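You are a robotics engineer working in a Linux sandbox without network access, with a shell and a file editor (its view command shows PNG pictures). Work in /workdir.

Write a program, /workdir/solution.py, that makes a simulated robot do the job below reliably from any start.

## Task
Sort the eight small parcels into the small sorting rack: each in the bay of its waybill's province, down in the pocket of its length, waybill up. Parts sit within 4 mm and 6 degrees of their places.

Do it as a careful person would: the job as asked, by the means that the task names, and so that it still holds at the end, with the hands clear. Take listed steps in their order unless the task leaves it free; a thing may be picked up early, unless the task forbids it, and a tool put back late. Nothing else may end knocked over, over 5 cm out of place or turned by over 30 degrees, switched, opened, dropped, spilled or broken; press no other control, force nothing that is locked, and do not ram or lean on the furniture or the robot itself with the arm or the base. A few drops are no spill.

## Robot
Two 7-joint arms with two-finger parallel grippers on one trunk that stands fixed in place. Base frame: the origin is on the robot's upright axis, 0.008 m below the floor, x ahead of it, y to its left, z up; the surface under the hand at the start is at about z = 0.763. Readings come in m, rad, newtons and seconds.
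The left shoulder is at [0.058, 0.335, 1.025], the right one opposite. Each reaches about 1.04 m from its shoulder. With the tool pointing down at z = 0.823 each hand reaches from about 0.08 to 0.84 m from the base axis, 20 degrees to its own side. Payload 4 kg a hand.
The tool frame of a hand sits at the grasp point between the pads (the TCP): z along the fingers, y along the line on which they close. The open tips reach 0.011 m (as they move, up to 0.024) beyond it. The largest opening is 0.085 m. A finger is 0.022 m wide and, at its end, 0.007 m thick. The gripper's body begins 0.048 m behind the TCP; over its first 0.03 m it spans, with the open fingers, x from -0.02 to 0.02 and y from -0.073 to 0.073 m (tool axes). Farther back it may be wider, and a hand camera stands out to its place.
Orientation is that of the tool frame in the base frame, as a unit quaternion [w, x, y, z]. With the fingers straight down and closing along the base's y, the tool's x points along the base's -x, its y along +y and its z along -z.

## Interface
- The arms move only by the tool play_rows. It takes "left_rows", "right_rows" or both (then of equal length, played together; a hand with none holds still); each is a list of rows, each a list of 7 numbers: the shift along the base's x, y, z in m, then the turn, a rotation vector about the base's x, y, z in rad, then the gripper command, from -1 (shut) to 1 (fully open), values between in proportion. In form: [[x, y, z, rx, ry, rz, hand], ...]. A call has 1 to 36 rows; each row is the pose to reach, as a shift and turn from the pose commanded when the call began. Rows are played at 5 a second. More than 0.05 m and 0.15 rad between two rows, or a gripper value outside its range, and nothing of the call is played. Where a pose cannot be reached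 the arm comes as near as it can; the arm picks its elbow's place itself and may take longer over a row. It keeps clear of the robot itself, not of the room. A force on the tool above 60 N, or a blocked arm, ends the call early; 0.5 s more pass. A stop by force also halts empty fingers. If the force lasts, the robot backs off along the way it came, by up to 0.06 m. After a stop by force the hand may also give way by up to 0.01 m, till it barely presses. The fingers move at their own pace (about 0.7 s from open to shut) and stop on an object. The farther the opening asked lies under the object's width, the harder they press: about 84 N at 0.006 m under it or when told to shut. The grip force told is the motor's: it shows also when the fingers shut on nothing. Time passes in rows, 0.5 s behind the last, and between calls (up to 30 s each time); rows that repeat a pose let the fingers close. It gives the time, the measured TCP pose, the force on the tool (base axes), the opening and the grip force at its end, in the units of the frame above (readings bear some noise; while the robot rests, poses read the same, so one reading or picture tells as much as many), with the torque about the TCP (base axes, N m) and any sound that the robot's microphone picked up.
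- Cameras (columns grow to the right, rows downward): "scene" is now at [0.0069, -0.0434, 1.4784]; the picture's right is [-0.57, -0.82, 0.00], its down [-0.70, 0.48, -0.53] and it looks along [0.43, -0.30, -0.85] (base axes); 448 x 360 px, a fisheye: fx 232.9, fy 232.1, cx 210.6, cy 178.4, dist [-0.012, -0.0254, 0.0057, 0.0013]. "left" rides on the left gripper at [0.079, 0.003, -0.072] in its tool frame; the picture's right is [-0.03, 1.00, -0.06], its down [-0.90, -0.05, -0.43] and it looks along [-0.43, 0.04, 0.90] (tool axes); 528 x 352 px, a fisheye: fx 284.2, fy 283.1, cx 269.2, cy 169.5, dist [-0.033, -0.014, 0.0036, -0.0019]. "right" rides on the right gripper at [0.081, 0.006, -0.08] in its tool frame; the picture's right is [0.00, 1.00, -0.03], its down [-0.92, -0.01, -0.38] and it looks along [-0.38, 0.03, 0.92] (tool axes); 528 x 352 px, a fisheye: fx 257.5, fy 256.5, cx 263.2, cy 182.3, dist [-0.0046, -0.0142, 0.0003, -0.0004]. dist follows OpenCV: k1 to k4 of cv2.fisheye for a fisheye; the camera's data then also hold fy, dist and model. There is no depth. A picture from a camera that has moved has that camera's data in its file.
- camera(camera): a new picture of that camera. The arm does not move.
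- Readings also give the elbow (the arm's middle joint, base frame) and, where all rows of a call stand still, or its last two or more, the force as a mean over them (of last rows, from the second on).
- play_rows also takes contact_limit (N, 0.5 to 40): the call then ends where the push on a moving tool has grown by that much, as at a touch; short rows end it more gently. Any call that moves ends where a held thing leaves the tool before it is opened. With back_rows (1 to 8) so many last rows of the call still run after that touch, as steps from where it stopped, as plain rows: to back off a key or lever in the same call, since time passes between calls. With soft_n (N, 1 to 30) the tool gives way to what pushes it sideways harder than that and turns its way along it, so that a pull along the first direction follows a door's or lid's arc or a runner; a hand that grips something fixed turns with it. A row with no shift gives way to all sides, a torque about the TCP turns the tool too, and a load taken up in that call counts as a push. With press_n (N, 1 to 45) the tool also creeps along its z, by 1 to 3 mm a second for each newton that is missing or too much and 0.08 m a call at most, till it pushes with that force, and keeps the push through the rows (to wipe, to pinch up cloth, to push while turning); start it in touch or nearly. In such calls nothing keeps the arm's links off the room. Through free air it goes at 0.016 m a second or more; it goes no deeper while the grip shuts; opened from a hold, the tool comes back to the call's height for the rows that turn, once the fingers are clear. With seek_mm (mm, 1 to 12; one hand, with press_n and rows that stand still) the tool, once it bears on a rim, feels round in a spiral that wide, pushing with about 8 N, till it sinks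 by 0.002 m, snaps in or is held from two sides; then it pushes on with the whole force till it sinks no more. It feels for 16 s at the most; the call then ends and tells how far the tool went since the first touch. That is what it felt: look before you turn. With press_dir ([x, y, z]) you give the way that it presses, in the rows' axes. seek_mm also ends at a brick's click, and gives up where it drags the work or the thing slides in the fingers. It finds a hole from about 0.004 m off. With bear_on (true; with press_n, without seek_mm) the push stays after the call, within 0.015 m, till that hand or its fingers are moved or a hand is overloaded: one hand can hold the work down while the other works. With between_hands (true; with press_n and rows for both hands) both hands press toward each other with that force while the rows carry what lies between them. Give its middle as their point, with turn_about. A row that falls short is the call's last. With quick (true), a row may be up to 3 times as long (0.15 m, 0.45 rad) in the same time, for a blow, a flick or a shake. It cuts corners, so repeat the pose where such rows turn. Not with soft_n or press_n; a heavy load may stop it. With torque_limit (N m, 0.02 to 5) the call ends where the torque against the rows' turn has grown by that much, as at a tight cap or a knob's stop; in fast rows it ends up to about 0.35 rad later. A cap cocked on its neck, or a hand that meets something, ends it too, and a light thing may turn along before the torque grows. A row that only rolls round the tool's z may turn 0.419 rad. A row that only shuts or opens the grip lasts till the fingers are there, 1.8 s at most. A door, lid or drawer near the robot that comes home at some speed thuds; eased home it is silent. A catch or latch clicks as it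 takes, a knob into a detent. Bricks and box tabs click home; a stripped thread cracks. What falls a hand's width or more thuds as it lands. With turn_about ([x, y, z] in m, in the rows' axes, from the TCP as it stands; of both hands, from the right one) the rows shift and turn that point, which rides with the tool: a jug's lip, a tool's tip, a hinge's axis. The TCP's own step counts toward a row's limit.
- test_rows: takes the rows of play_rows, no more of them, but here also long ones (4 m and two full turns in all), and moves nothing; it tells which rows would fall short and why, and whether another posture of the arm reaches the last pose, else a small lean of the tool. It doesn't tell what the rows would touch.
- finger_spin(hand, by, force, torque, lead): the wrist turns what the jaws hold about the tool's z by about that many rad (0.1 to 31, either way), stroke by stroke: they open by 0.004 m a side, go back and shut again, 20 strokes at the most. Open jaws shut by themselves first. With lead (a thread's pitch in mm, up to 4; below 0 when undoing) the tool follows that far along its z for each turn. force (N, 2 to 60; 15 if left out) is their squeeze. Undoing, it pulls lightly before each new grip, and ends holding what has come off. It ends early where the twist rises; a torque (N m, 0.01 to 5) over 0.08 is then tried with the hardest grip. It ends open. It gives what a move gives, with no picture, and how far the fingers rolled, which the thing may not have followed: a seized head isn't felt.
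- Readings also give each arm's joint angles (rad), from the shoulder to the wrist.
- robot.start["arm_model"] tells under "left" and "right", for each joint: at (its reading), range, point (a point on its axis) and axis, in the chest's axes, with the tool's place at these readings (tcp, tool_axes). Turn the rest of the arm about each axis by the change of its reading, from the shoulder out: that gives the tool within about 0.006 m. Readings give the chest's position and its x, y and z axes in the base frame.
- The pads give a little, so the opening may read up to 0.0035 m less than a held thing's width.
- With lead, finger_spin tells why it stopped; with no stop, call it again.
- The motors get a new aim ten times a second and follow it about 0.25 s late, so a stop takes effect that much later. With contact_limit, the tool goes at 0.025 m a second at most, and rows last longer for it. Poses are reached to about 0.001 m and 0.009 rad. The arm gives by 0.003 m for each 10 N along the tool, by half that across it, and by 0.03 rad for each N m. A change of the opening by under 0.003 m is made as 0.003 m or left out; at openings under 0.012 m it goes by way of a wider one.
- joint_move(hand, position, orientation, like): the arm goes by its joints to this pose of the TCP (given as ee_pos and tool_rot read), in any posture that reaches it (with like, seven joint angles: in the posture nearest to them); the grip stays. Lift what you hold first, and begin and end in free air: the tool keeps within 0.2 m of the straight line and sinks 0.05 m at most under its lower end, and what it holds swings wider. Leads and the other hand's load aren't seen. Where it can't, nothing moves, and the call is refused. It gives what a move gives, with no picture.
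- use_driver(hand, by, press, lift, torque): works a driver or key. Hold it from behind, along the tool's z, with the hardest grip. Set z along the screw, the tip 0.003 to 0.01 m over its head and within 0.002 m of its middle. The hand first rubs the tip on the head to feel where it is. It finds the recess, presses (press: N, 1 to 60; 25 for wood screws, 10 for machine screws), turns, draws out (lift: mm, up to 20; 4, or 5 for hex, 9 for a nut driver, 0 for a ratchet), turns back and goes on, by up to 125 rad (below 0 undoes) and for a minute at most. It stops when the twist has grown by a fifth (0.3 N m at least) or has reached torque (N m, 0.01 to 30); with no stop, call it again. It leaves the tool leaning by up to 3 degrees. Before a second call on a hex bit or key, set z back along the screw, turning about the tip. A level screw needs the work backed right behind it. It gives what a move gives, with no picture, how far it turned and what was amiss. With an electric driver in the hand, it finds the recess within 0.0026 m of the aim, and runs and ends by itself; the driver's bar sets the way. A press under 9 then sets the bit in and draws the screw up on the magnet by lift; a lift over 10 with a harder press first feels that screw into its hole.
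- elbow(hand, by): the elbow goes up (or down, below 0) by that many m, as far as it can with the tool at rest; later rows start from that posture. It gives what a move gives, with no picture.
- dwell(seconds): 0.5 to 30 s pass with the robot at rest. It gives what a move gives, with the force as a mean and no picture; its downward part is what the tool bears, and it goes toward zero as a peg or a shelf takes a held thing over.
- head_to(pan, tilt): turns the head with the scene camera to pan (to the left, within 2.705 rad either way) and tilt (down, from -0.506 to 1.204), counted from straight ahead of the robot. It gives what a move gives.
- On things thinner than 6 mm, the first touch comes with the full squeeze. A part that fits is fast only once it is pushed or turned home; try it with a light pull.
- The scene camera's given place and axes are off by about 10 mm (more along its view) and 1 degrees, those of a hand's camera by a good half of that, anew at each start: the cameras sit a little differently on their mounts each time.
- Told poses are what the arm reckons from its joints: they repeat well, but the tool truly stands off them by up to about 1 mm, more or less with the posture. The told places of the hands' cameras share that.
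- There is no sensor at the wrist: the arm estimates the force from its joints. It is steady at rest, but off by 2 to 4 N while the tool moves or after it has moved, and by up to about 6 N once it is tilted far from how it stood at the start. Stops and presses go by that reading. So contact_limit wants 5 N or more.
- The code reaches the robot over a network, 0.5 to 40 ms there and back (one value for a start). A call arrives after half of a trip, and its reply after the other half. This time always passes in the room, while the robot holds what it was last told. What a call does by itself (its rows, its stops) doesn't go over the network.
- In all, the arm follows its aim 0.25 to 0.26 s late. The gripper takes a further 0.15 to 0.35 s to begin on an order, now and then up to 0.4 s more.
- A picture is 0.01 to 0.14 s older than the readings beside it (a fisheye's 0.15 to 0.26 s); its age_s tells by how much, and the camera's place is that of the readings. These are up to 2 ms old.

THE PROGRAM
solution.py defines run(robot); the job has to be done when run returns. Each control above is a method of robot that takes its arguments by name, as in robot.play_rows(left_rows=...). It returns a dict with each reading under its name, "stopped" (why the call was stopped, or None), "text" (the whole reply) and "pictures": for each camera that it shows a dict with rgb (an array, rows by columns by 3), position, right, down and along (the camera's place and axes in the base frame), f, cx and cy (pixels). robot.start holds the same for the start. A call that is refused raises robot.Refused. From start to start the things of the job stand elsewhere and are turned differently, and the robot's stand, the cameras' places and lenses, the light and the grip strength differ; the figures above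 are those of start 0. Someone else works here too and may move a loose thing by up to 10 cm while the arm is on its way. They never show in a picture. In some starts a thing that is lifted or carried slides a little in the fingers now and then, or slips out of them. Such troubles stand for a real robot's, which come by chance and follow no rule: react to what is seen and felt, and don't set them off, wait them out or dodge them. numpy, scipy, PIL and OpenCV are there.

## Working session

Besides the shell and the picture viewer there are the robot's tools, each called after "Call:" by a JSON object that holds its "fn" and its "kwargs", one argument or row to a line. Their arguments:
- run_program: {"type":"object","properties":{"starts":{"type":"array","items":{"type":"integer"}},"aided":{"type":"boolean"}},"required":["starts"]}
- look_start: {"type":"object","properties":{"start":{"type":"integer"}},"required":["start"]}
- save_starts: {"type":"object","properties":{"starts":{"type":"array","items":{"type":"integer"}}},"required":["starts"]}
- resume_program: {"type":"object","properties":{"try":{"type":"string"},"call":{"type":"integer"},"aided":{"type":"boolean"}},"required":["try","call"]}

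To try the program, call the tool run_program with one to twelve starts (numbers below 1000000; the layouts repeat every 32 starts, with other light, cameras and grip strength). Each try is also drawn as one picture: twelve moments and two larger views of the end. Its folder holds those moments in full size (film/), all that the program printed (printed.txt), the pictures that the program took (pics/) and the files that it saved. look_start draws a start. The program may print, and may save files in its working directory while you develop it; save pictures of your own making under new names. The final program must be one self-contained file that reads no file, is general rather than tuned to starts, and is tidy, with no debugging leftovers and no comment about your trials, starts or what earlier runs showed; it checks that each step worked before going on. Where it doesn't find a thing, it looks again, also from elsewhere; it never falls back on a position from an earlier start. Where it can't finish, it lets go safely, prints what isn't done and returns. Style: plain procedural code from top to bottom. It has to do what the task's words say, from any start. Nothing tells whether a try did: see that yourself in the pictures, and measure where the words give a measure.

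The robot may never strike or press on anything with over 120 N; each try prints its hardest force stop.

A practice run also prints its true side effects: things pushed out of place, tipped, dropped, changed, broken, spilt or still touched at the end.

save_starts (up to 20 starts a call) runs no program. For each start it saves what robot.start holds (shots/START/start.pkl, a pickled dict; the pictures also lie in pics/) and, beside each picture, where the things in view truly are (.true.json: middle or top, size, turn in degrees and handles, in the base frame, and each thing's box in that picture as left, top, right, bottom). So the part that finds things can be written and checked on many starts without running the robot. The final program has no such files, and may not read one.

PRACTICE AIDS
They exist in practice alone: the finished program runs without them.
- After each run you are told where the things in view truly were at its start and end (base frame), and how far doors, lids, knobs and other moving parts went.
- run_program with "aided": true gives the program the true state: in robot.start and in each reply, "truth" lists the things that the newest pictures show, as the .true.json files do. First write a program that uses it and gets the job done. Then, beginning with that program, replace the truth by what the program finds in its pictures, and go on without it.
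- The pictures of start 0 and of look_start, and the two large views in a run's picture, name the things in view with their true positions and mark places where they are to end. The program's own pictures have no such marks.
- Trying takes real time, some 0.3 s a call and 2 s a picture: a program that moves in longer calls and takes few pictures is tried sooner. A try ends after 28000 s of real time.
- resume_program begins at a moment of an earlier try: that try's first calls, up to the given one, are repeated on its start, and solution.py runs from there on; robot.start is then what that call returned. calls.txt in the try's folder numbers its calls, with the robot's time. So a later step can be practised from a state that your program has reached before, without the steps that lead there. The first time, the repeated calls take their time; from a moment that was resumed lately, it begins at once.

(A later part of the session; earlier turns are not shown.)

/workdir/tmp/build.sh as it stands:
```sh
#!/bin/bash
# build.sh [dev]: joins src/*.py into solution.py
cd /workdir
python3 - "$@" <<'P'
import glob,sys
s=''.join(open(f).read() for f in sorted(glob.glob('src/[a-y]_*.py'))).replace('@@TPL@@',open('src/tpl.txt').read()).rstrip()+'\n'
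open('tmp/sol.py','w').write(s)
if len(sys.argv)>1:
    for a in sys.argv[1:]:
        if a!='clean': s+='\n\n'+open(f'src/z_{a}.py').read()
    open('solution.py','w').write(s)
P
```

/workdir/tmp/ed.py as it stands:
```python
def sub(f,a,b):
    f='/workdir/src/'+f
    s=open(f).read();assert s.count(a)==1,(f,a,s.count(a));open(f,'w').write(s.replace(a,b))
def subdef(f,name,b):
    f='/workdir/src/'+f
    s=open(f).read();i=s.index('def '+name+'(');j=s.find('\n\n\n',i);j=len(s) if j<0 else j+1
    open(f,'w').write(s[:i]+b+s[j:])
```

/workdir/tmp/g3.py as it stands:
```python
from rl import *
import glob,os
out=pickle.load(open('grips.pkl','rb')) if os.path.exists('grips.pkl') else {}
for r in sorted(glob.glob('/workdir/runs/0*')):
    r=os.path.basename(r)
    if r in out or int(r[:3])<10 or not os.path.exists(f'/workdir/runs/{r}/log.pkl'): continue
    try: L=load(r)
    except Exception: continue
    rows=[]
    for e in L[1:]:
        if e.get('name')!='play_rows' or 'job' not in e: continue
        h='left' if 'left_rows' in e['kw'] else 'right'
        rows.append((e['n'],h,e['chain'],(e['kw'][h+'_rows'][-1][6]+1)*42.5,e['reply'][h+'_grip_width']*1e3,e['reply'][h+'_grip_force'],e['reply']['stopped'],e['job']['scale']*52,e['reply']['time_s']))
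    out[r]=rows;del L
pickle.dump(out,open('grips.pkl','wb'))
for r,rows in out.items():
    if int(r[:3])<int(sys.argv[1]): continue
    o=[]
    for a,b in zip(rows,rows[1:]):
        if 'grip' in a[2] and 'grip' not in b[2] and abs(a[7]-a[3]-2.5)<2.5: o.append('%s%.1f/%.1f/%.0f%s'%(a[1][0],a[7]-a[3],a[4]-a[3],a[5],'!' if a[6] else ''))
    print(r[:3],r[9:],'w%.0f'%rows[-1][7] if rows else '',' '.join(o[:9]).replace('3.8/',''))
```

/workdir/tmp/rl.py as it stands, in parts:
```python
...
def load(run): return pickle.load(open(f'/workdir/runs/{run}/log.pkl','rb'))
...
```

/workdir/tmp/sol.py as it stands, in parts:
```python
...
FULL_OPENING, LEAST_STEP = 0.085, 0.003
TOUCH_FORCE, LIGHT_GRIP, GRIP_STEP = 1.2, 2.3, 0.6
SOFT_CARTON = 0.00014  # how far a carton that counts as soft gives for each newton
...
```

Call:
{"fn": "run_program", "kwargs": {
  "starts": [137,23,17,30,2,129],
  "aided": true
}}

```text
start 137: the program ran to its end; ended at 466 s after 279 calls; force stops 0; side effects: none; picture: runs/044_start137/film.png
truly, at the start (base frame, m): long small parcel middle [0.745, -0.477, 0.782], turned 84.0 degrees; short small parcel middle [0.715, -0.376, 0.785], turned -50.0 degrees; short small parcel middle [0.548, 0.307, 0.783], turned -157.0 degrees; long small parcel middle [0.56, 0.21, 0.78], turned -91.0 degrees; short small parcel middle [0.693, 0.224, 0.786], turned -133.0 degrees; long small parcel middle [0.57, -0.385, 0.781], turned -86.0 degrees; long small parcel middle [0.68, 0.331, 0.783], turned 86.0 degrees; short small parcel middle [0.597, -0.474, 0.784], turned 12.0 degrees; green post tray middle [0.623, 0.272, 0.764], turned -91.0 degrees; small sorting rack middle [0.588, -0.068, 0.796], turned -102.0 degrees
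truly, at the end (base frame, m): long small parcel middle [0.673, -0.131, 0.84], turned 78.0 degrees; short small parcel middle [0.513, -0.006, 0.796], turned -102.0 degrees; short small parcel middle [0.675, -0.041, 0.842], turned -102.0 degrees; long small parcel middle [0.509, -0.095, 0.791], turned -102.0 degrees; short small parcel middle [0.477, -0.175, 0.797], turned -102.0 degrees; long small parcel middle [0.71, 0.038, 0.839], turned -102.0 degrees; long small parcel middle [0.548, 0.073, 0.794], turned 78.0 degrees; short small parcel middle [0.639, -0.209, 0.843], turned 78.0 degrees; green post tray middle [0.623, 0.272, 0.764], turned -91.0 degrees; grey post tray middle [0.658, -0.423, 0.764], turned -85.0 degrees
All eight parcels are in their pockets.

start 23: the program ran to its end; ended at 416 s after 222 calls; force stops 0; side effects: none; picture: runs/044_start23/film.png
truly, at the start (base frame, m): long small parcel middle [0.575, 0.27, 0.784], turned 96.0 degrees; short small parcel middle [0.53, -0.313, 0.787], turned -64.0 degrees; short small parcel middle [0.679, -0.418, 0.785], turned 147.0 degrees; long small parcel middle [0.667, -0.328, 0.782], turned -91.0 degrees; short small parcel middle [0.542, 0.188, 0.788], turned -78.0 degrees; long small parcel middle [0.521, -0.411, 0.783], turned 94.0 degrees; long small parcel middle [0.684, 0.168, 0.785], turned -93.0 degrees; short small parcel middle [0.689, 0.282, 0.786], turned -146.0 degrees; small sorting rack middle [0.573, -0.081, 0.796], turned -90.0 degrees; grey post tray middle [0.635, 0.227, 0.767], turned -93.0 degrees; green post tray middle [0.591, -0.375, 0.767], turned -91.0 degrees
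truly, at the end (base frame, m): long small parcel middle [0.661, -0.121, 0.837], turned 91.0 degrees; short small parcel middle [0.495, -0.041, 0.796], turned -90.0 degrees; short small parcel middle [0.647, -0.039, 0.838], turned 90.0 degrees; long small parcel middle [0.509, -0.122, 0.791], turned -90.0 degrees; short small parcel middle [0.495, -0.199, 0.797], turned -90.0 degrees; long small parcel middle [0.659, 0.038, 0.836], turned 90.0 degrees; long small parcel middle [0.508, 0.036, 0.794], turned -90.0 degrees; short small parcel middle [0.647, -0.197, 0.839], turned -89.0 degrees; green post tray middle [0.591, -0.376, 0.767], turned -91.0 degrees; grey post tray middle [0.635, 0.227, 0.767], turned -93.0 degrees
All eight parcels are in their pockets.

start 17: the program ran to its end; ended at 447 s after 256 calls; force stops 0; side effects: none; picture: runs/044_start17/film.png
truly, at the start (base frame, m): long small parcel middle [0.702, 0.177, 0.767], turned 97.0 degrees; short small parcel middle [0.699, 0.271, 0.77], turned 137.0 degrees; short small parcel middle [0.564, 0.159, 0.768], turned -96.0 degrees; long small parcel middle [0.584, -0.426, 0.765], turned -100.0 degrees; short small parcel middle [0.698, -0.437, 0.771], turned -116.0 degrees; long small parcel middle [0.567, 0.248, 0.766], turned 100.0 degrees; long small parcel middle [0.724, -0.364, 0.768], turned 50.0 degrees; short small parcel middle [0.568, -0.334, 0.769], turned -106.0 degrees; grey post tray middle [0.648, 0.211, 0.752], turned -83.0 degrees; green post tray middle [0.643, -0.399, 0.752], turned -96.0 degrees; small sorting rack middle [0.669, -0.094, 0.779], turned -93.0 degrees
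truly, at the end (base frame, m): long small parcel middle [0.75, -0.137, 0.818], turned 87.0 degrees; short small parcel middle [0.596, -0.053, 0.779], turned 87.0 degrees; short small parcel middle [0.74, -0.058, 0.819], turned -93.0 degrees; long small parcel middle [0.607, -0.129, 0.775], turned -93.0 degrees; short small parcel middle [0.589, -0.201, 0.78], turned -92.0 degrees; long small parcel middle [0.758, 0.014, 0.817], turned 87.0 degrees; long small parcel middle [0.613, 0.021, 0.778], turned 87.0 degrees; short small parcel middle [0.733, -0.208, 0.82], turned -93.0 degrees; green post tray middle [0.643, -0.399, 0.752], turned -96.0 degrees; grey post tray middle [0.648, 0.211, 0.752], turned -83.0 degrees
All eight parcels are in their pockets.

start 30: the program ran to its end; ended at 463 s after 266 calls; force stops 0; side effects: none; picture: runs/044_start30/film.png
truly, at the start (base frame, m): long small parcel middle [0.676, -0.527, 0.784], turned -70.0 degrees; short small parcel middle [0.552, -0.553, 0.787], turned -79.0 degrees; short small parcel middle [0.673, -0.43, 0.785], turned -83.0 degrees; long small parcel middle [0.576, 0.133, 0.782], turned 94.0 degrees; short small parcel middle [0.717, 0.131, 0.788], turned 100.0 degrees; long small parcel middle [0.537, -0.457, 0.783], turned -104.0 degrees; long small parcel middle [0.716, 0.237, 0.785], turned -82.0 degrees; short small parcel middle [0.575, 0.235, 0.786], turned 57.0 degrees; green post tray middle [0.64, 0.189, 0.766], turned -84.0 degrees; small sorting rack middle [0.616, -0.138, 0.798], turned -93.0 degrees; grey post tray middle [0.599, -0.497, 0.766], turned -83.0 degrees
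truly, at the end (base frame, m): long small parcel middle [0.707, -0.187, 0.842], turned -93.0 degrees; short small parcel middle [0.533, -0.089, 0.798], turned -93.0 degrees; short small parcel middle [0.698, -0.098, 0.843], turned -93.0 degrees; long small parcel middle [0.544, -0.177, 0.793], turned 87.0 degrees; short small parcel middle [0.523, -0.26, 0.799], turned 87.0 degrees; long small parcel middle [0.719, -0.016, 0.841], turned -93.0 degrees; long small parcel middle [0.554, -0.008, 0.796], turned -93.0 degrees; short small parcel middle [0.688, -0.272, 0.844], turned 87.0 degrees; grey post tray middle [0.599, -0.497, 0.766], turned -83.0 degrees; green post tray middle [0.64, 0.189, 0.766], turned -84.0 degrees
All eight parcels are in their pockets.

start 2: the program ran to its end; ended at 443 s after 262 calls; force stops 0; side effects: none; picture: runs/044_start2/film.png
truly, at the start (base frame, m): long small parcel middle [0.587, 0.345, 0.775], turned 58.0 degrees; short small parcel middle [0.541, 0.266, 0.778], turned -152.0 degrees; short small parcel middle [0.767, -0.376, 0.776], turned 61.0 degrees; long small parcel middle [0.744, -0.289, 0.773], turned -86.0 degrees; short small parcel middle [0.74, 0.318, 0.779], turned -145.0 degrees; long small parcel middle [0.59, -0.402, 0.774], turned -69.0 degrees; long small parcel middle [0.732, 0.215, 0.776], turned -95.0 degrees; short small parcel middle [0.573, -0.311, 0.777], turned -91.0 degrees; small sorting rack middle [0.611, -0.04, 0.788], turned -90.0 degrees; grey post tray middle [0.649, 0.289, 0.757], turned -101.0 degrees; green post tray middle [0.671, -0.341, 0.757], turned -84.0 degrees
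truly, at the end (base frame, m): long small parcel middle [0.7, -0.082, 0.829], turned 90.0 degrees; short small parcel middle [0.531, 0.002, 0.788], turned -90.0 degrees; short small parcel middle [0.686, 0.002, 0.83], turned 89.0 degrees; long small parcel middle [0.545, -0.081, 0.783], turned -91.0 degrees; short small parcel middle [0.531, -0.16, 0.789], turned -90.0 degrees; long small parcel middle [0.702, 0.08, 0.828], turned -91.0 degrees; long small parcel middle [0.546, 0.08, 0.786], turned -90.0 degrees; short small parcel middle [0.685, -0.161, 0.831], turned -90.0 degrees; grey post tray middle [0.649, 0.289, 0.757], turned -101.0 degrees; green post tray middle [0.671, -0.341, 0.757], turned -84.0 degrees
All eight parcels are in their pockets.

start 129: the program ran to its end; ended at 403 s after 224 calls; force stops 0; side effects: none; picture: runs/044_start129/film.png
truly, at the start (base frame, m): long small parcel middle [0.61, -0.223, 0.781], turned -70.0 degrees; short small parcel middle [0.617, -0.314, 0.784], turned 77.0 degrees; short small parcel middle [0.775, -0.192, 0.782], turned -103.0 degrees; long small parcel middle [0.78, -0.315, 0.779], turned 121.0 degrees; short small parcel middle [0.675, 0.378, 0.785], turned 34.0 degrees; long small parcel middle [0.649, 0.482, 0.78], turned 118.0 degrees; long small parcel middle [0.531, 0.376, 0.782], turned -77.0 degrees; short small parcel middle [0.492, 0.49, 0.783], turned -111.0 degrees; small sorting rack middle [0.621, 0.049, 0.793], turned -76.0 degrees; grey post tray middle [0.697, -0.268, 0.766], turned 104.0 degrees
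truly, at the end (base frame, m): long small parcel middle [0.711, 0.032, 0.832], turned -77.0 degrees; short small parcel middle [0.538, 0.069, 0.793], turned 103.0 degrees; short small parcel middle [0.679, 0.103, 0.833], turned -77.0 degrees; long small parcel middle [0.571, -0.004, 0.789], turned 104.0 degrees; short small parcel middle [0.574, -0.08, 0.794], turned 104.0 degrees; long small parcel middle [0.675, 0.178, 0.831], turned 104.0 degrees; long small parcel middle [0.534, 0.143, 0.791], turned -76.0 degrees; short small parcel middle [0.716, -0.045, 0.834], turned -76.0 degrees; green post tray middle [0.587, 0.439, 0.766], turned 92.0 degrees; grey post tray middle [0.697, -0.268, 0.766], turned 104.0 degrees
All eight parcels are in their pockets.
```

```bash
cd /workdir/tmp && python3 g3.py 99 && cat > g7.py <<'P'
import pickle,sys
out=pickle.load(open('grips.pkl','rb'))
for r in out:
    if not r.startswith(tuple(sys.argv[1:])): continue
    rows=out[r];line=[];o=[]
    for a,b in zip(rows,rows[1:]):
        if 'grip' in b[2] and 'slips' not in b[2] and b[3]<a[3]-.2 and b[5]>.7: line.append('%.1f/%.1f%s'%(b[7]-b[3],b[5],'!' if b[6] else ''))
        elif 'grip' not in b[2] and line: o.append(' '.join(line[-5:]).replace('3.8/','F'));line=[]
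    print(r[9:],' | '.join(o))
P
python3 g7.py 044
```

```text
129 0.3/2.9 | 0.7/5.0 | 0.3/3.5 | 0.7/6.3 | -0.1/2.9 | 0.8/5.3 | -0.1/2.7 | 0.8/5.5
137 -0.1/1.0 1.2/2.3 | -0.2/0.8 1.2/2.3 | -0.2/1.6 0.3/2.6 0.8/2.9 | -0.2/1.3 1.2/2.0 0.8/3.9 | -0.2/1.3 1.2/2.7 | -0.2/1.4 0.3/3.0 1.2/2.9 0.8/3.7 | -0.2/1.5 0.3/3.0 | 1.2/3.0
17 1.0/2.3 | 0.5/1.3 1.3/3.1 | 0.1/2.0 1.3/3.4 | 1.0/2.5 | 1.0/1.9 0.8/2.8 | 0.1/1.7 0.8/3.6 | 0.1/2.0 1.3/3.8 | 0.1/1.5 1.3/3.6
2 0.4/2.4 | 0.0/1.7 0.8/3.9 | 0.4/3.4 | 0.1/1.9 0.8/4.5 | 0.4/2.2 0.1/1.6 0.8/3.7 | 0.4/2.9 | 0.1/1.8 0.8/3.7 | 0.4/2.3 -0.3/1.5 0.8/2.7 1.7/4.9
23 0.2/1.8 0.9/2.1 0.9/2.7 F8.8 | F10.4 | F11.0 | F9.7 | F9.8 | F10.4 | F9.2 | F9.9
30 0.8/1.9 0.9/1.1 1.1/2.9 | 0.4/2.1 -0.0/1.0 1.1/2.8 | 0.4/1.6 -0.0/1.3 0.7/3.2 | 0.9/1.9 -0.0/1.3 0.8/2.9 | 0.9/1.9 -0.0/2.2 0.8/2.7 | 0.9/2.8 | 0.8/2.5 | -0.0/0.8 0.7/3.2
```

```bash
cd /workdir/tmp && python3 - <<'P'
from ed import *
sub('a_base.py','1.2, 2.3, 0.6','1.2, 2.3, 0.4')
P
cd .. && tmp/build.sh log && awk 'length>120{print FILENAME": "FNR}' tmp/sol.py; cat src/b_see.py
```

```text
# ---------------------------------------------------------------- pictures

def blur(image, sigma):
    return cv2.GaussianBlur(image, (0, 0), sigma)


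def sample(image, pixels):
    pixels = pixels.astype(np.float32)
    return cv2.remap(image, pixels[..., 0], pixels[..., 1], cv2.INTER_LINEAR)


def told_camera(picture):
    axes = np.column_stack([picture["right"], picture["down"], picture["along"]])
    return frame(picture["position"], Rotation.from_matrix(axes).as_rotvec())


def camera_pose(job, view):
    error = job["mount_error"][view["hand"]]
    return view["told"] @ frame(error[:3], error[3:])


def to_pixels(view, points):
    """The fisheye's picture of points that are given in the camera's own frame."""
    lens = view["lens"]
    radius = np.maximum(norm(points[..., :2]), 1e-9)
    angle = np.minimum(np.arctan2(radius, points[..., 2]), 1.3)
    bent = angle * np.polyval([*lens["dist"][::-1], 1], angle ** 2)
    return points[..., :2] * (bent / radius)[..., None] * [lens["f"], lens["fy"]] + [lens["cx"], lens["cy"]]


def project(job, view, points):
    return to_pixels(view, local(camera_pose(job, view), points))


def level_plane(job, view, height):
    """A level frame at this height, in the middle of the picture."""
    camera = camera_pose(job, view)
    return frame(camera[:3, 3] + camera[:3, 2] * (height - camera[2, 3]) / min(camera[2, 2], -0.2))


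def masked(job, view, mask, bodies):
    """The mask without what the given bodies (sets of points) cover in the picture."""
    mask = mask.copy()
    for points in bodies:
        outline = cv2.convexHull(project(job, view, points).astype(np.int32))
        cv2.fillConvexPoly(mask, outline, 0)
        cv2.polylines(mask, [outline], True, 0, 6)
    return mask


def clear_of_parcels(job, view):
    return masked(job, view, view["clear"], [parcel_points(job, *parcel) for parcel in job["parcels"].items()])


def make_view(job, hand, picture, tool, opening):
    """Prepare a picture. The ratio of blue to red (tint) tells the materials apart in light and in shade."""
    rgb = np.asarray(picture["rgb"], np.float32)
    smooth = blur(rgb, 0.6)
    view = {"hand": hand, "lens": picture, "told": told_camera(picture), "tool": tool, "rgb": smooth,
            "grey": rgb.mean(2), "tint": np.log((smooth[..., 2] + 4) / (smooth[..., 0] + 4))}
    lit = np.zeros(rgb.shape[:2], np.float32)
    bright = cv2.findNonZero((blur(view["grey"], 1) > 12).astype(np.uint8))
    if bright is not None:
        cv2.fillConvexPoly(lit, cv2.convexHull(bright), 1)
    fingers = [apply(tool, box_points(low, high, (3, 2, 3))) for low, high in hand_parts(opening)]
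    view["clear"] = masked(job, view, cv2.erode(lit, np.ones((9, 9))), fingers)
    return view


# ---------------------------------------------------------------- the rack

def first_hits(origin, rays):
    """The distance and the material of what each ray meets first on the rack."""
    inverse = 1 / np.where(abs(rays) < 1e-9, 1e-9, rays)[:, None]
    a, b = (RACK_LOWS - origin) * inverse, (RACK_HIGHS - origin) * inverse
    enter, leave = np.minimum(a, b).max(2), np.maximum(a, b).min(2)
    enter[(enter >= leave) | (enter <= 0)] = 9.0
    part, distance = enter.argmin(1), enter.min(1)
    material = np.where(distance < 9.0, RACK_MATERIALS[part], TABLE)
    flank = origin[2] + distance * rays[:, 2] < RACK_HIGHS[part, 2] - 1e-5
    return distance, np.where((material == PLATE) & flank, OTHER, material)


def visible_edges(job, view):
    """The edge points of walls and name plates that should show, with normals toward the wall or the plate."""
    origin = local(job["rack"], camera_pose(job, view)[:3, 3]) / job["scale"]
    rays = unit(EDGE_POINTS - origin)
    across = unit(np.cross(rays, EDGE_DIRECTIONS))
    (near_a, a), (near_b, b), (_, wide_a), (_, wide_b) = [
        first_hits(origin, rays + angle * across) for angle in (2e-4, -2e-4, 0.008, -0.008)]
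    wall = (np.maximum(a, b) == BLUE) & (np.minimum(a, b) == BODY)
    keep = (wall | (np.maximum(a, b) == PLATE)) & (a != b) & (a == wide_a) & (b == wide_b)
    keep &= abs(np.minimum(near_a, near_b) - norm(EDGE_POINTS - origin)) < 0.002
    pixels, ahead, inside = [project(job, view, apply(job["rack"], job["scale"] * (EDGE_POINTS + 1e-4 * step)))
                             for step in (0, EDGE_DIRECTIONS, across * np.sign(a - b)[:, None])]
    normals = unit(ahead - pixels)[:, ::-1] * [1, -1]
    normals *= np.sign(((inside - pixels) * normals).sum(1))[:, None]
    keep &= sample(clear_of_parcels(job, view), pixels[None])[0] > 0.99
    return EDGE_POINTS[keep], pixels[keep], normals[keep], wall[keep]


def edge_strength(view, pixels, normals, wall):
    """The step across each edge at the given pixels (edges x places x 2); about 1 for a clear edge."""
    across, along = normals[:, None], normals[:, None, ::-1] * [1.5, -1.5]
    steps = [sum(sample(image, pixels + slide * along + 0.6 * across)
                 - sample(image, pixels + slide * along - 0.6 * across) for slide in (-1, 0, 1))
             for image in (view["tint"], view["grey"])]
    return np.where(wall[:, None], steps[0] / 0.3, steps[1] / 30)


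def match_edges(job, view, radius, slide=0):
    """Find the rack's edges within radius pixels, after sliding them as a whole by up to slide pixels."""
    points, pixels, normals, wall = visible_edges(job, view)
    if len(points) < 10:
        return {"view": view, "points": points[:0], "pixels": pixels[:0], "normals": normals[:0], "expected": 0}
    if slide:
        shifts = grid(slide + 1, slide + 1, 2)[..., :2].reshape(-1, 2)
        strength = edge_strength(view, pixels[::2, None] + shifts, normals[::2], wall[::2])
        pixels = pixels + shifts[np.clip(strength, -1, 1).sum(0).argmax()]
    steps = np.arange(-radius - 0.5, radius + 0.6, 0.5)
    strength = edge_strength(view, pixels[:, None] + steps[:, None] * normals[:, None], normals, wall)
    best = strength[:, 1:-1].argmax(1) + 1
    before, peak, after = [strength[np.arange(len(best)), best + step] for step in (-1, 0, 1)]
    found = (peak >= before) & (peak >= after) & (peak > 0.45)
    distance = steps[best] + 0.25 * (before - after) / np.minimum(before - 2 * peak + after, -1e-6)
    return {"view": view, "points": points[found], "pixels": (pixels + distance[:, None] * normals)[found],
            "normals": normals[found], "expected": len(points)}


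def edge_errors(job, matches):
    return np.concatenate([
        ((project(job, match["view"], apply(job["rack"], job["scale"] * match["points"])) - match["pixels"])
         * match["normals"]).sum(1) for match in matches])


def adjusted(job, change):
    """The job with its rack (x, y, z, heading, scale) and both cameras' mounts (6 numbers each) changed."""
    errors = {hand: job["mount_error"][hand] + part for hand, part in zip(HANDS, change[5:].reshape(2, 6))}
    return dict(job, rack=moved(job["rack"], change[:3], UP * change[3]), scale=job["scale"] + change[4],
                mount_error=errors)


def fit_rack(job, views, rack_doubt, mount_doubt=(1e-6, 1e-6), radii=(5, 3, 2), slide=0):
    """Fit rack and mounts to the views, each as far as it is in doubt; only the last view may need to slide.

    Gives the fitted job, the share of the last view's edges that agree with it, and how many those are.
    """
    doubt = np.r_[rack_doubt, np.tile(np.repeat(mount_doubt, 3), 2)]
    state = np.zeros(len(doubt))
    for stage, radius in enumerate(radii):
        fitted = adjusted(job, state * doubt)
        matches = [match_edges(fitted, view, min(radius, 3)) for view in views[:-1]]
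        matches.append(match_edges(fitted, views[-1], radius, 0 if stage else slide))
        errors = edge_errors(fitted, matches)
        slopes = np.column_stack([(edge_errors(adjusted(fitted, nudge), matches) - errors) / 1e-5
                                  for nudge in 1e-5 * np.eye(len(doubt))])
        arm_slopes = np.split((slopes[:, 5:11] + slopes[:, 11:]) * np.repeat(ARM_DOUBT, 3),
                              np.cumsum([len(match["points"]) for match in matches[:-1]], dtype=int))
        slopes = np.hstack([slopes * doubt, block_diag(*arm_slopes) * (len(views) > 1)])
        step, prior = np.zeros(slopes.shape[1]), np.pad(state, (0, 6 * len(views)))
        for _ in range(8):
            weights = 0.5 / (1 + ((errors + slopes @ step) * 3 / radius) ** 2)
            step = -np.linalg.solve(slopes.T * weights @ slopes + np.eye(len(step)),
                                    slopes.T @ (weights * errors) + prior)
        state += step[:len(state)]
    fitted = adjusted(job, state * doubt)
    agreeing = int((abs(edge_errors(fitted, matches[-1:])) < 1.5).sum())
    return fitted, agreeing / max(matches[-1]["expected"], 1), agreeing


def guess_rack(job, view):
    """Search the table for the pattern of the blue pocket walls; gives the likeliest poses with their scales."""
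    pitch, size, patch = 0.003, 300, 125
    walls = np.minimum(cv2.morphologyEx(blur(view["tint"], 0.8), cv2.MORPH_TOPHAT, np.ones((13, 13))), 0.35)
    walls *= view["clear"] * (view["tint"] > -0.3)
    middle = level_plane(job, view, job["rack"][2, 3])[:3, 3]
    guesses = []
    for angle in np.radians(np.arange(-60, 61, 3)):
        plane = apply(frame(middle, UP * angle), grid(size, size, pitch))
        levels = [blur(sample(walls, project(job, view, plane + UP * (floor + RIM / 2))), 1) for _, floor in ROWS]
        for scale in np.arange(0.88, 1.13, 0.03):
            score = 0
            for row, level in enumerate(levels):
                pattern = np.zeros((patch, patch), np.float32)
                for bay, length in itertools.product((2 * row, 2 * row + 1), PARCEL_LENGTH):
                    half = np.array([PARCEL_LENGTH[length], PARCEL_WIDTH]) / 2 + POCKET_PLAY + WALL / 2
                    corners = patch // 2 - (pocket_middle(bay, length)[:2] + [half, -half]) * scale / pitch
                    cv2.rectangle(pattern, *np.rint(corners[:, ::-1]).astype(int).tolist(), 1)
                score = score + cv2.matchTemplate(level, blur(pattern, 1) - blur(pattern, 4), cv2.TM_CCORR)
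            _, peak, _, (column, line) = cv2.minMaxLoc(score)
            guesses.append((peak, frame(plane[line + patch // 2, column + patch // 2], UP * angle), scale))
    return [guess[1:] for guess in sorted(guesses, key=lambda guess: -guess[0])[:4]]


def read_plates(job, views):
    """Read the characters on the name plates; gives each province's bay, or None if they are not clear."""
    scores = np.zeros((len(PROVINCES), len(BAYS)))
    for view, (bay, (front, middle, floor)) in itertools.product(views, enumerate(BAYS)):
        plate = grid(26, 150, 0.001) + [front + np.mean(PLATE_SPAN), middle, floor + PLATE_TOP]
        image = sample(view["grey"], project(job, view, apply(job["rack"], job["scale"] * plate)))
        for index, province in enumerate(PROVINCES):
            match = cv2.matchTemplate(blur(image, 0.6), blur(WAYBILLS[province], 0.6)[23:43], cv2.TM_CCOEFF_NORMED)
            scores[index, bay] = max(scores[index, bay], match.max() * (image.min() > 0))
    provinces, bays = linear_sum_assignment(-scores)
    return dict(zip(PROVINCES, bays)) if scores[provinces, bays].min() > 0.55 else None


# ---------------------------------------------------------------- the waybills

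WAYBILL_GRID = grid(70, 42, 0.001)


def print_contrast(image, seen, sigma):
    """The print without the shading across it, scaled to length one over the pixels that are seen."""
    weight = seen.astype(np.float32)
    fine, coarse = [(blur(image * weight, s) + 1e-6) / (blur(weight, s) + 1e-6) for s in (sigma, 3 + 2 * sigma)]
    contrast = fine / coarse - np.mean((fine / coarse)[seen])
    return contrast / (norm(contrast[seen]) + 1e-9)


def align_waybill(job, view, pose, province, lean=1e-5, squeeze=1e-5, sigmas=(2.0, 1.2, 0.7)):
    """Refine a waybill's pose on its print, as far as it may lean and be squeezed; gives pose, match and stretch."""
    camera = camera_pose(job, view)[:3, 3]
    grey = blur(view["grey"], 0.0004 * view["lens"]["f"] / max(norm(camera - pose[:3, 3]), 0.05))
    stiffness = (0.005 / np.array([0.01, 0.01, 0.01, lean, lean, 0.2, squeeze])) ** 2
    total, match = np.zeros(7), 0.0
    for sigma in sigmas:
        for _ in range(8):
            points = job["scale"] * WAYBILL_GRID * [1, 1 + total[6], 1]
            pixels, rays = project(job, view, apply(pose, points)), points - local(pose, camera)
            seen = np.pad(sample(view["clear"], pixels)[1:-1, 1:-1] > 0.99, 1)
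            if seen[22:58].mean() < 0.4 or rays[0, 0, 2] > -0.02:
                return pose, 0.0, 0.0
            wanted, shown = [print_contrast(image, seen, sigma) for image in (WAYBILLS[province], sample(grey, pixels))]
            match = float(shown[seen] @ wanted[seen])
            slope = np.dstack(np.gradient(wanted, -0.001 * job["scale"]))
            slope = np.dstack([slope, -(slope * rays[..., :2]).sum(2) / rays[..., 2]])
            inner = cv2.erode(seen.astype(np.uint8), None) > 0
            slopes = np.dstack([slope, np.cross(points, slope), slope[..., 1] * points[..., 1]])[inner]
            step = np.linalg.solve(slopes.T @ slopes + np.diag(stiffness),
                                   slopes.T @ (wanted - shown / max(match, 0.5))[inner] - stiffness * total)
            total += step
            pose = pose @ frame(step[:3], step[3:6])
            if norm(slopes @ step) < 0.01 * sigma:
                break
    return pose, match, total[6]


def paper_and_ink(rgb):
    """From a picture at 1 mm a pixel: where it is white and where it has fine dark strokes, at 2 mm a pixel."""
    paper = cv2.morphologyEx(rgb, cv2.MORPH_CLOSE, cv2.getStructuringElement(cv2.MORPH_ELLIPSE, (13, 13)))
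    layers = np.sqrt(paper[..., 2]), ((paper - rgb) / np.sqrt(paper + 10))[..., 0]
    return [blur(cv2.resize(layer, None, fx=0.5, fy=0.5, interpolation=cv2.INTER_AREA), 0.8) for layer in layers]


def spot_waybills(job, view, plane, size=320):
    """Rough poses of what looks like a waybill in a square of this plane, size steps of 2 mm wide."""
    pixels = project(job, view, apply(plane, grid(2 * size, 2 * size, 0.001 * job["scale"])))
    layers = paper_and_ink(sample(view["rgb"], pixels))
    waybill = np.pad(100 * np.mean(list(WAYBILLS.values()), 0), 1, "edge")
    paper, ink = paper_and_ink(np.dstack([np.pad(waybill, 5, constant_values=card) for card in (80, 60, 30)]))
    places = grid(size, size, 0.002 * job["scale"])
    peaks = []
    for degrees in range(0, 360, 8):
        turn = cv2.getRotationMatrix2D(((size - 1) / 2,) * 2, -degrees, 1)
        white, strokes = [cv2.warpAffine(layer, turn, (size, size)) for layer in layers]
        score = (0.3 * cv2.matchTemplate(white, paper, cv2.TM_CCOEFF_NORMED)
                 + 0.7 * cv2.matchTemplate(strokes[2:-2, 2:-2], ink[2:-2, 2:-2], cv2.TM_CCOEFF_NORMED))
        for line, column in np.argwhere((score > 0.5) & (score == cv2.dilate(score, np.ones((15, 15))))):
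            window = np.s_[line:line + paper.shape[0], column:column + paper.shape[1]]
            if strokes[window].std() > 0.3:
                pose = plane @ frame(turn=UP * np.radians(degrees)) @ frame(places[window].mean((0, 1)))
                peaks.append((score[line, column], pose))
    spots = []
    for _, pose in sorted(peaks, key=lambda peak: -peak[0]):
        if all(norm(pose[:3, 3] - other[:3, 3]) > 0.02 for other in spots):
            spots.append(pose)
    return spots[:14]


def read_waybill(job, view, spot):
    """Try every province both ways round on a spot; gives province and pose, both None if none stands out."""
    trials = [align_waybill(job, view, spot @ way_round, province, 0.1, sigmas=(2.0,))
              for province in PROVINCES for way_round in BOTH_WAYS_ROUND]
    pose, match, _ = max(trials, key=lambda trial: trial[1])
    if match < 0.6:
        return None, None
    trials = sorted([(*align_waybill(job, view, pose, province, 0.3, sigmas=(1.2, 0.8)), province)
                     for province in PROVINCES], key=lambda trial: -trial[1])
    pose, match, _, province = trials[0]
    if match < 0.72 or match - trials[1][1] < 0.06:
        return None, None
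    # A waybill looks much the same when it leans to the opposite side of the line of sight.
    opposite = moved(pose @ BOTH_WAYS_ROUND[1], turn=np.pi * unit(offset(camera_pose(job, view), pose)[0]))
    opposite, opposite_match, _ = align_waybill(job, view, opposite, province, 0.3, sigmas=(1.2, 0.8))
    level = max(pose, opposite, key=lambda pose: pose[2, 2])
    level, level_match, _ = align_waybill(job, view, frame(level[:3, 3], UP * heading(level)), province, sigmas=(0.8,))
    if 1 - opposite_match < 0.9 * (1 - match):
        pose, match = opposite, opposite_match
    return province, level if pose[2, 2] > 0.9992 or 1 - level_match < 1.08 * (1 - match) else pose


def length_evidence(job, view, pose):
    """For each end, the share of the top that a long parcel would have there which does show as cardboard."""
    def patch(distance, rows):
        pixels = project(job, view, apply(pose, job["scale"] * (grid(rows, 40, 0.001) + [distance, 0, 0])))
        return np.log(sample(view["rgb"], pixels)[sample(view["clear"], pixels) > 0.99] + 4)

    paper = np.percentile(patch(0, 60), 75, axis=0)
    rims = np.vstack([patch(0.039, 2), patch(-0.039, 2)]) - paper
    if len(rims) < 20:
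        return []
    card = np.median(rims[rims.mean(1) <= np.median(rims.mean(1))], axis=0)
    shares = []
    for end in (patch(0.0505, 8) - paper, patch(-0.0505, 8) - paper):
        if len(end) > 100:
            tint, light = end[:, 2] - end[:, 0], end.mean(1)
            brown = (tint < -0.25) & (tint > card[2] - card[0] - 0.4) & (light > min(card.mean(), -0.6) - 0.35)
            shares.append(np.mean(brown | (light > -0.1) & (tint < 0.04)))
    return shares


# ---------------------------------------------------------------- a parcel that has tumbled

def cardboard_maps(job, views):
    """For each view, how much each pixel has the tint of the known parcels' cardboard, and where those aren't."""
    clear = [clear_of_parcels(job, view) for view in views]
    tints = np.concatenate([view["tint"][view["clear"] > free] for view, free in zip(views, clear)])
    card = np.median(np.r_[tints[tints < -0.35], -0.8])
    likeness = [np.float32(np.interp(view["tint"] / card, (0.2, 0.7, 1.15, 1.6), (0, 1, 1, 0))) for view in views]
    return [(view, cv2.morphologyEx(image, cv2.MORPH_OPEN, np.ones((3, 3))), free)
            for view, image, free in zip(views, likeness, clear)]


def outline_contrast(job, maps, size, middles, turns, sigma):
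    """For boxes at many places, how well edges of cardboard surround the outline, on average over the views."""
    sides = np.array([pair for pair in itertools.combinations([*np.eye(3), *-np.eye(3)], 2) if not np.dot(*pair)])
    edges = sides.sum(1)[:, None] + np.cross(sides[:, 0], sides[:, 1])[:, None] * np.linspace(-1, 1, 7)[:, None]
    points = middles[:, None] + edges.reshape(-1, 3) * size / 2 @ turns.inv().as_matrix()
    total = 0
    for view, image, free in maps:
        image = blur(image * free, sigma) / (blur(free, sigma) + 1e-3)
        down, right = np.gradient(image) * free * 2.5 * np.hypot(sigma, 1)
        pixels = project(job, view, points).reshape(-1, 12, 7, 2)
        steps, places = np.diff(pixels, axis=2), (pixels[:, :, 1:] + pixels[:, :, :-1]) / 2
        slopes = sample(np.dstack([-down, right]), places.reshape(len(places), -1, 2)).reshape(steps.shape)
        camera = turns.inv().apply(camera_pose(job, view)[:3, 3] - middles) / size
        outline = 1.0 * (camera @ sides[:, 0].T > 0.5) - (camera @ sides[:, 1].T > 0.5)
        lengths = norm(steps) * abs(outline)[..., None]
        inward, one_sided = ((slopes * steps).sum((2, 3)) * outline).sum(1), (slopes * lengths[..., None]).sum((1, 2))
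        total += (inward - norm(one_sided)) / (lengths.sum((1, 2)) + 1)
    return total / len(maps)


def fit_carton(job, kind, views, around):
    """Search near a point for the outline of a parcel that lies anyhow; gives the contrast and its middle's pose."""
    maps, size, table = cardboard_maps(job, views), parcel_size(job, kind), job["rack"][2, 3]
    chance = np.random.default_rng(0)
    middles = around + chance.uniform((-0.16, -0.16, 0), (0.16, 0.16, 0), (12000, 3))
    middles[:, 2] = table + chance.triangular(0.02, 0.02, 0.14, len(middles))
    turns = Rotation.from_quat(chance.normal(size=(len(middles), 4)))
    best = np.argsort(-outline_contrast(job, maps, size, middles, turns, 9.0))[:40]
    for spread in np.geomspace(1, 0.04, 30):
        parents = np.repeat(best, 30)
        nudges = chance.normal(0, spread, (len(parents), 6)) * np.tile(np.linspace(0, 1, 30), len(best))[:, None]
        middles = middles[parents] + 0.012 * nudges[:, :3]
        turns = turns[parents] * Rotation.from_rotvec(nudges[:, 3:] * [0.8, 0.4, 0.4])
        middles[:, 2] = np.maximum(middles[:, 2], table + abs(turns.as_matrix()[:, 2]) @ size / 2)
        contrast = outline_contrast(job, maps, size, middles, turns, 1 + 7 * spread)
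        best = contrast.reshape(-1, 30).argmax(1) + 30 * np.arange(len(best))
    best = contrast.argmax()
    return contrast[best], frame(middles[best], turns[best].as_rotvec())


def find_waybill_side(job, kind, views, middle):
    """The pose of the parcel that has this outline. A waybill that doesn't show is put on the side seen least."""
    size, showing = parcel_size(job, kind), []
    for quarter in range(4):
        side = middle @ frame(turn=(quarter * np.pi / 2, 0, 0)) @ frame(UP * size[2 - quarter % 2] / 2)
        facing = [unit(local(side, camera_pose(job, view)[:3, 3]))[2] for view in views]
        for index in np.argsort(facing)[:-3:-1]:
            for spot in [side, *spot_waybills(job, views[index], side, 70)] if facing[index] > 0.25 else []:
                province, pose = read_waybill(job, views[index], spot)
                if province == kind[0]:
                    return pose
        showing.append(max(facing))
    return middle @ frame(turn=(np.argmin(showing) * np.pi / 2, 0, 0)) @ frame(UP * size / 2)
```

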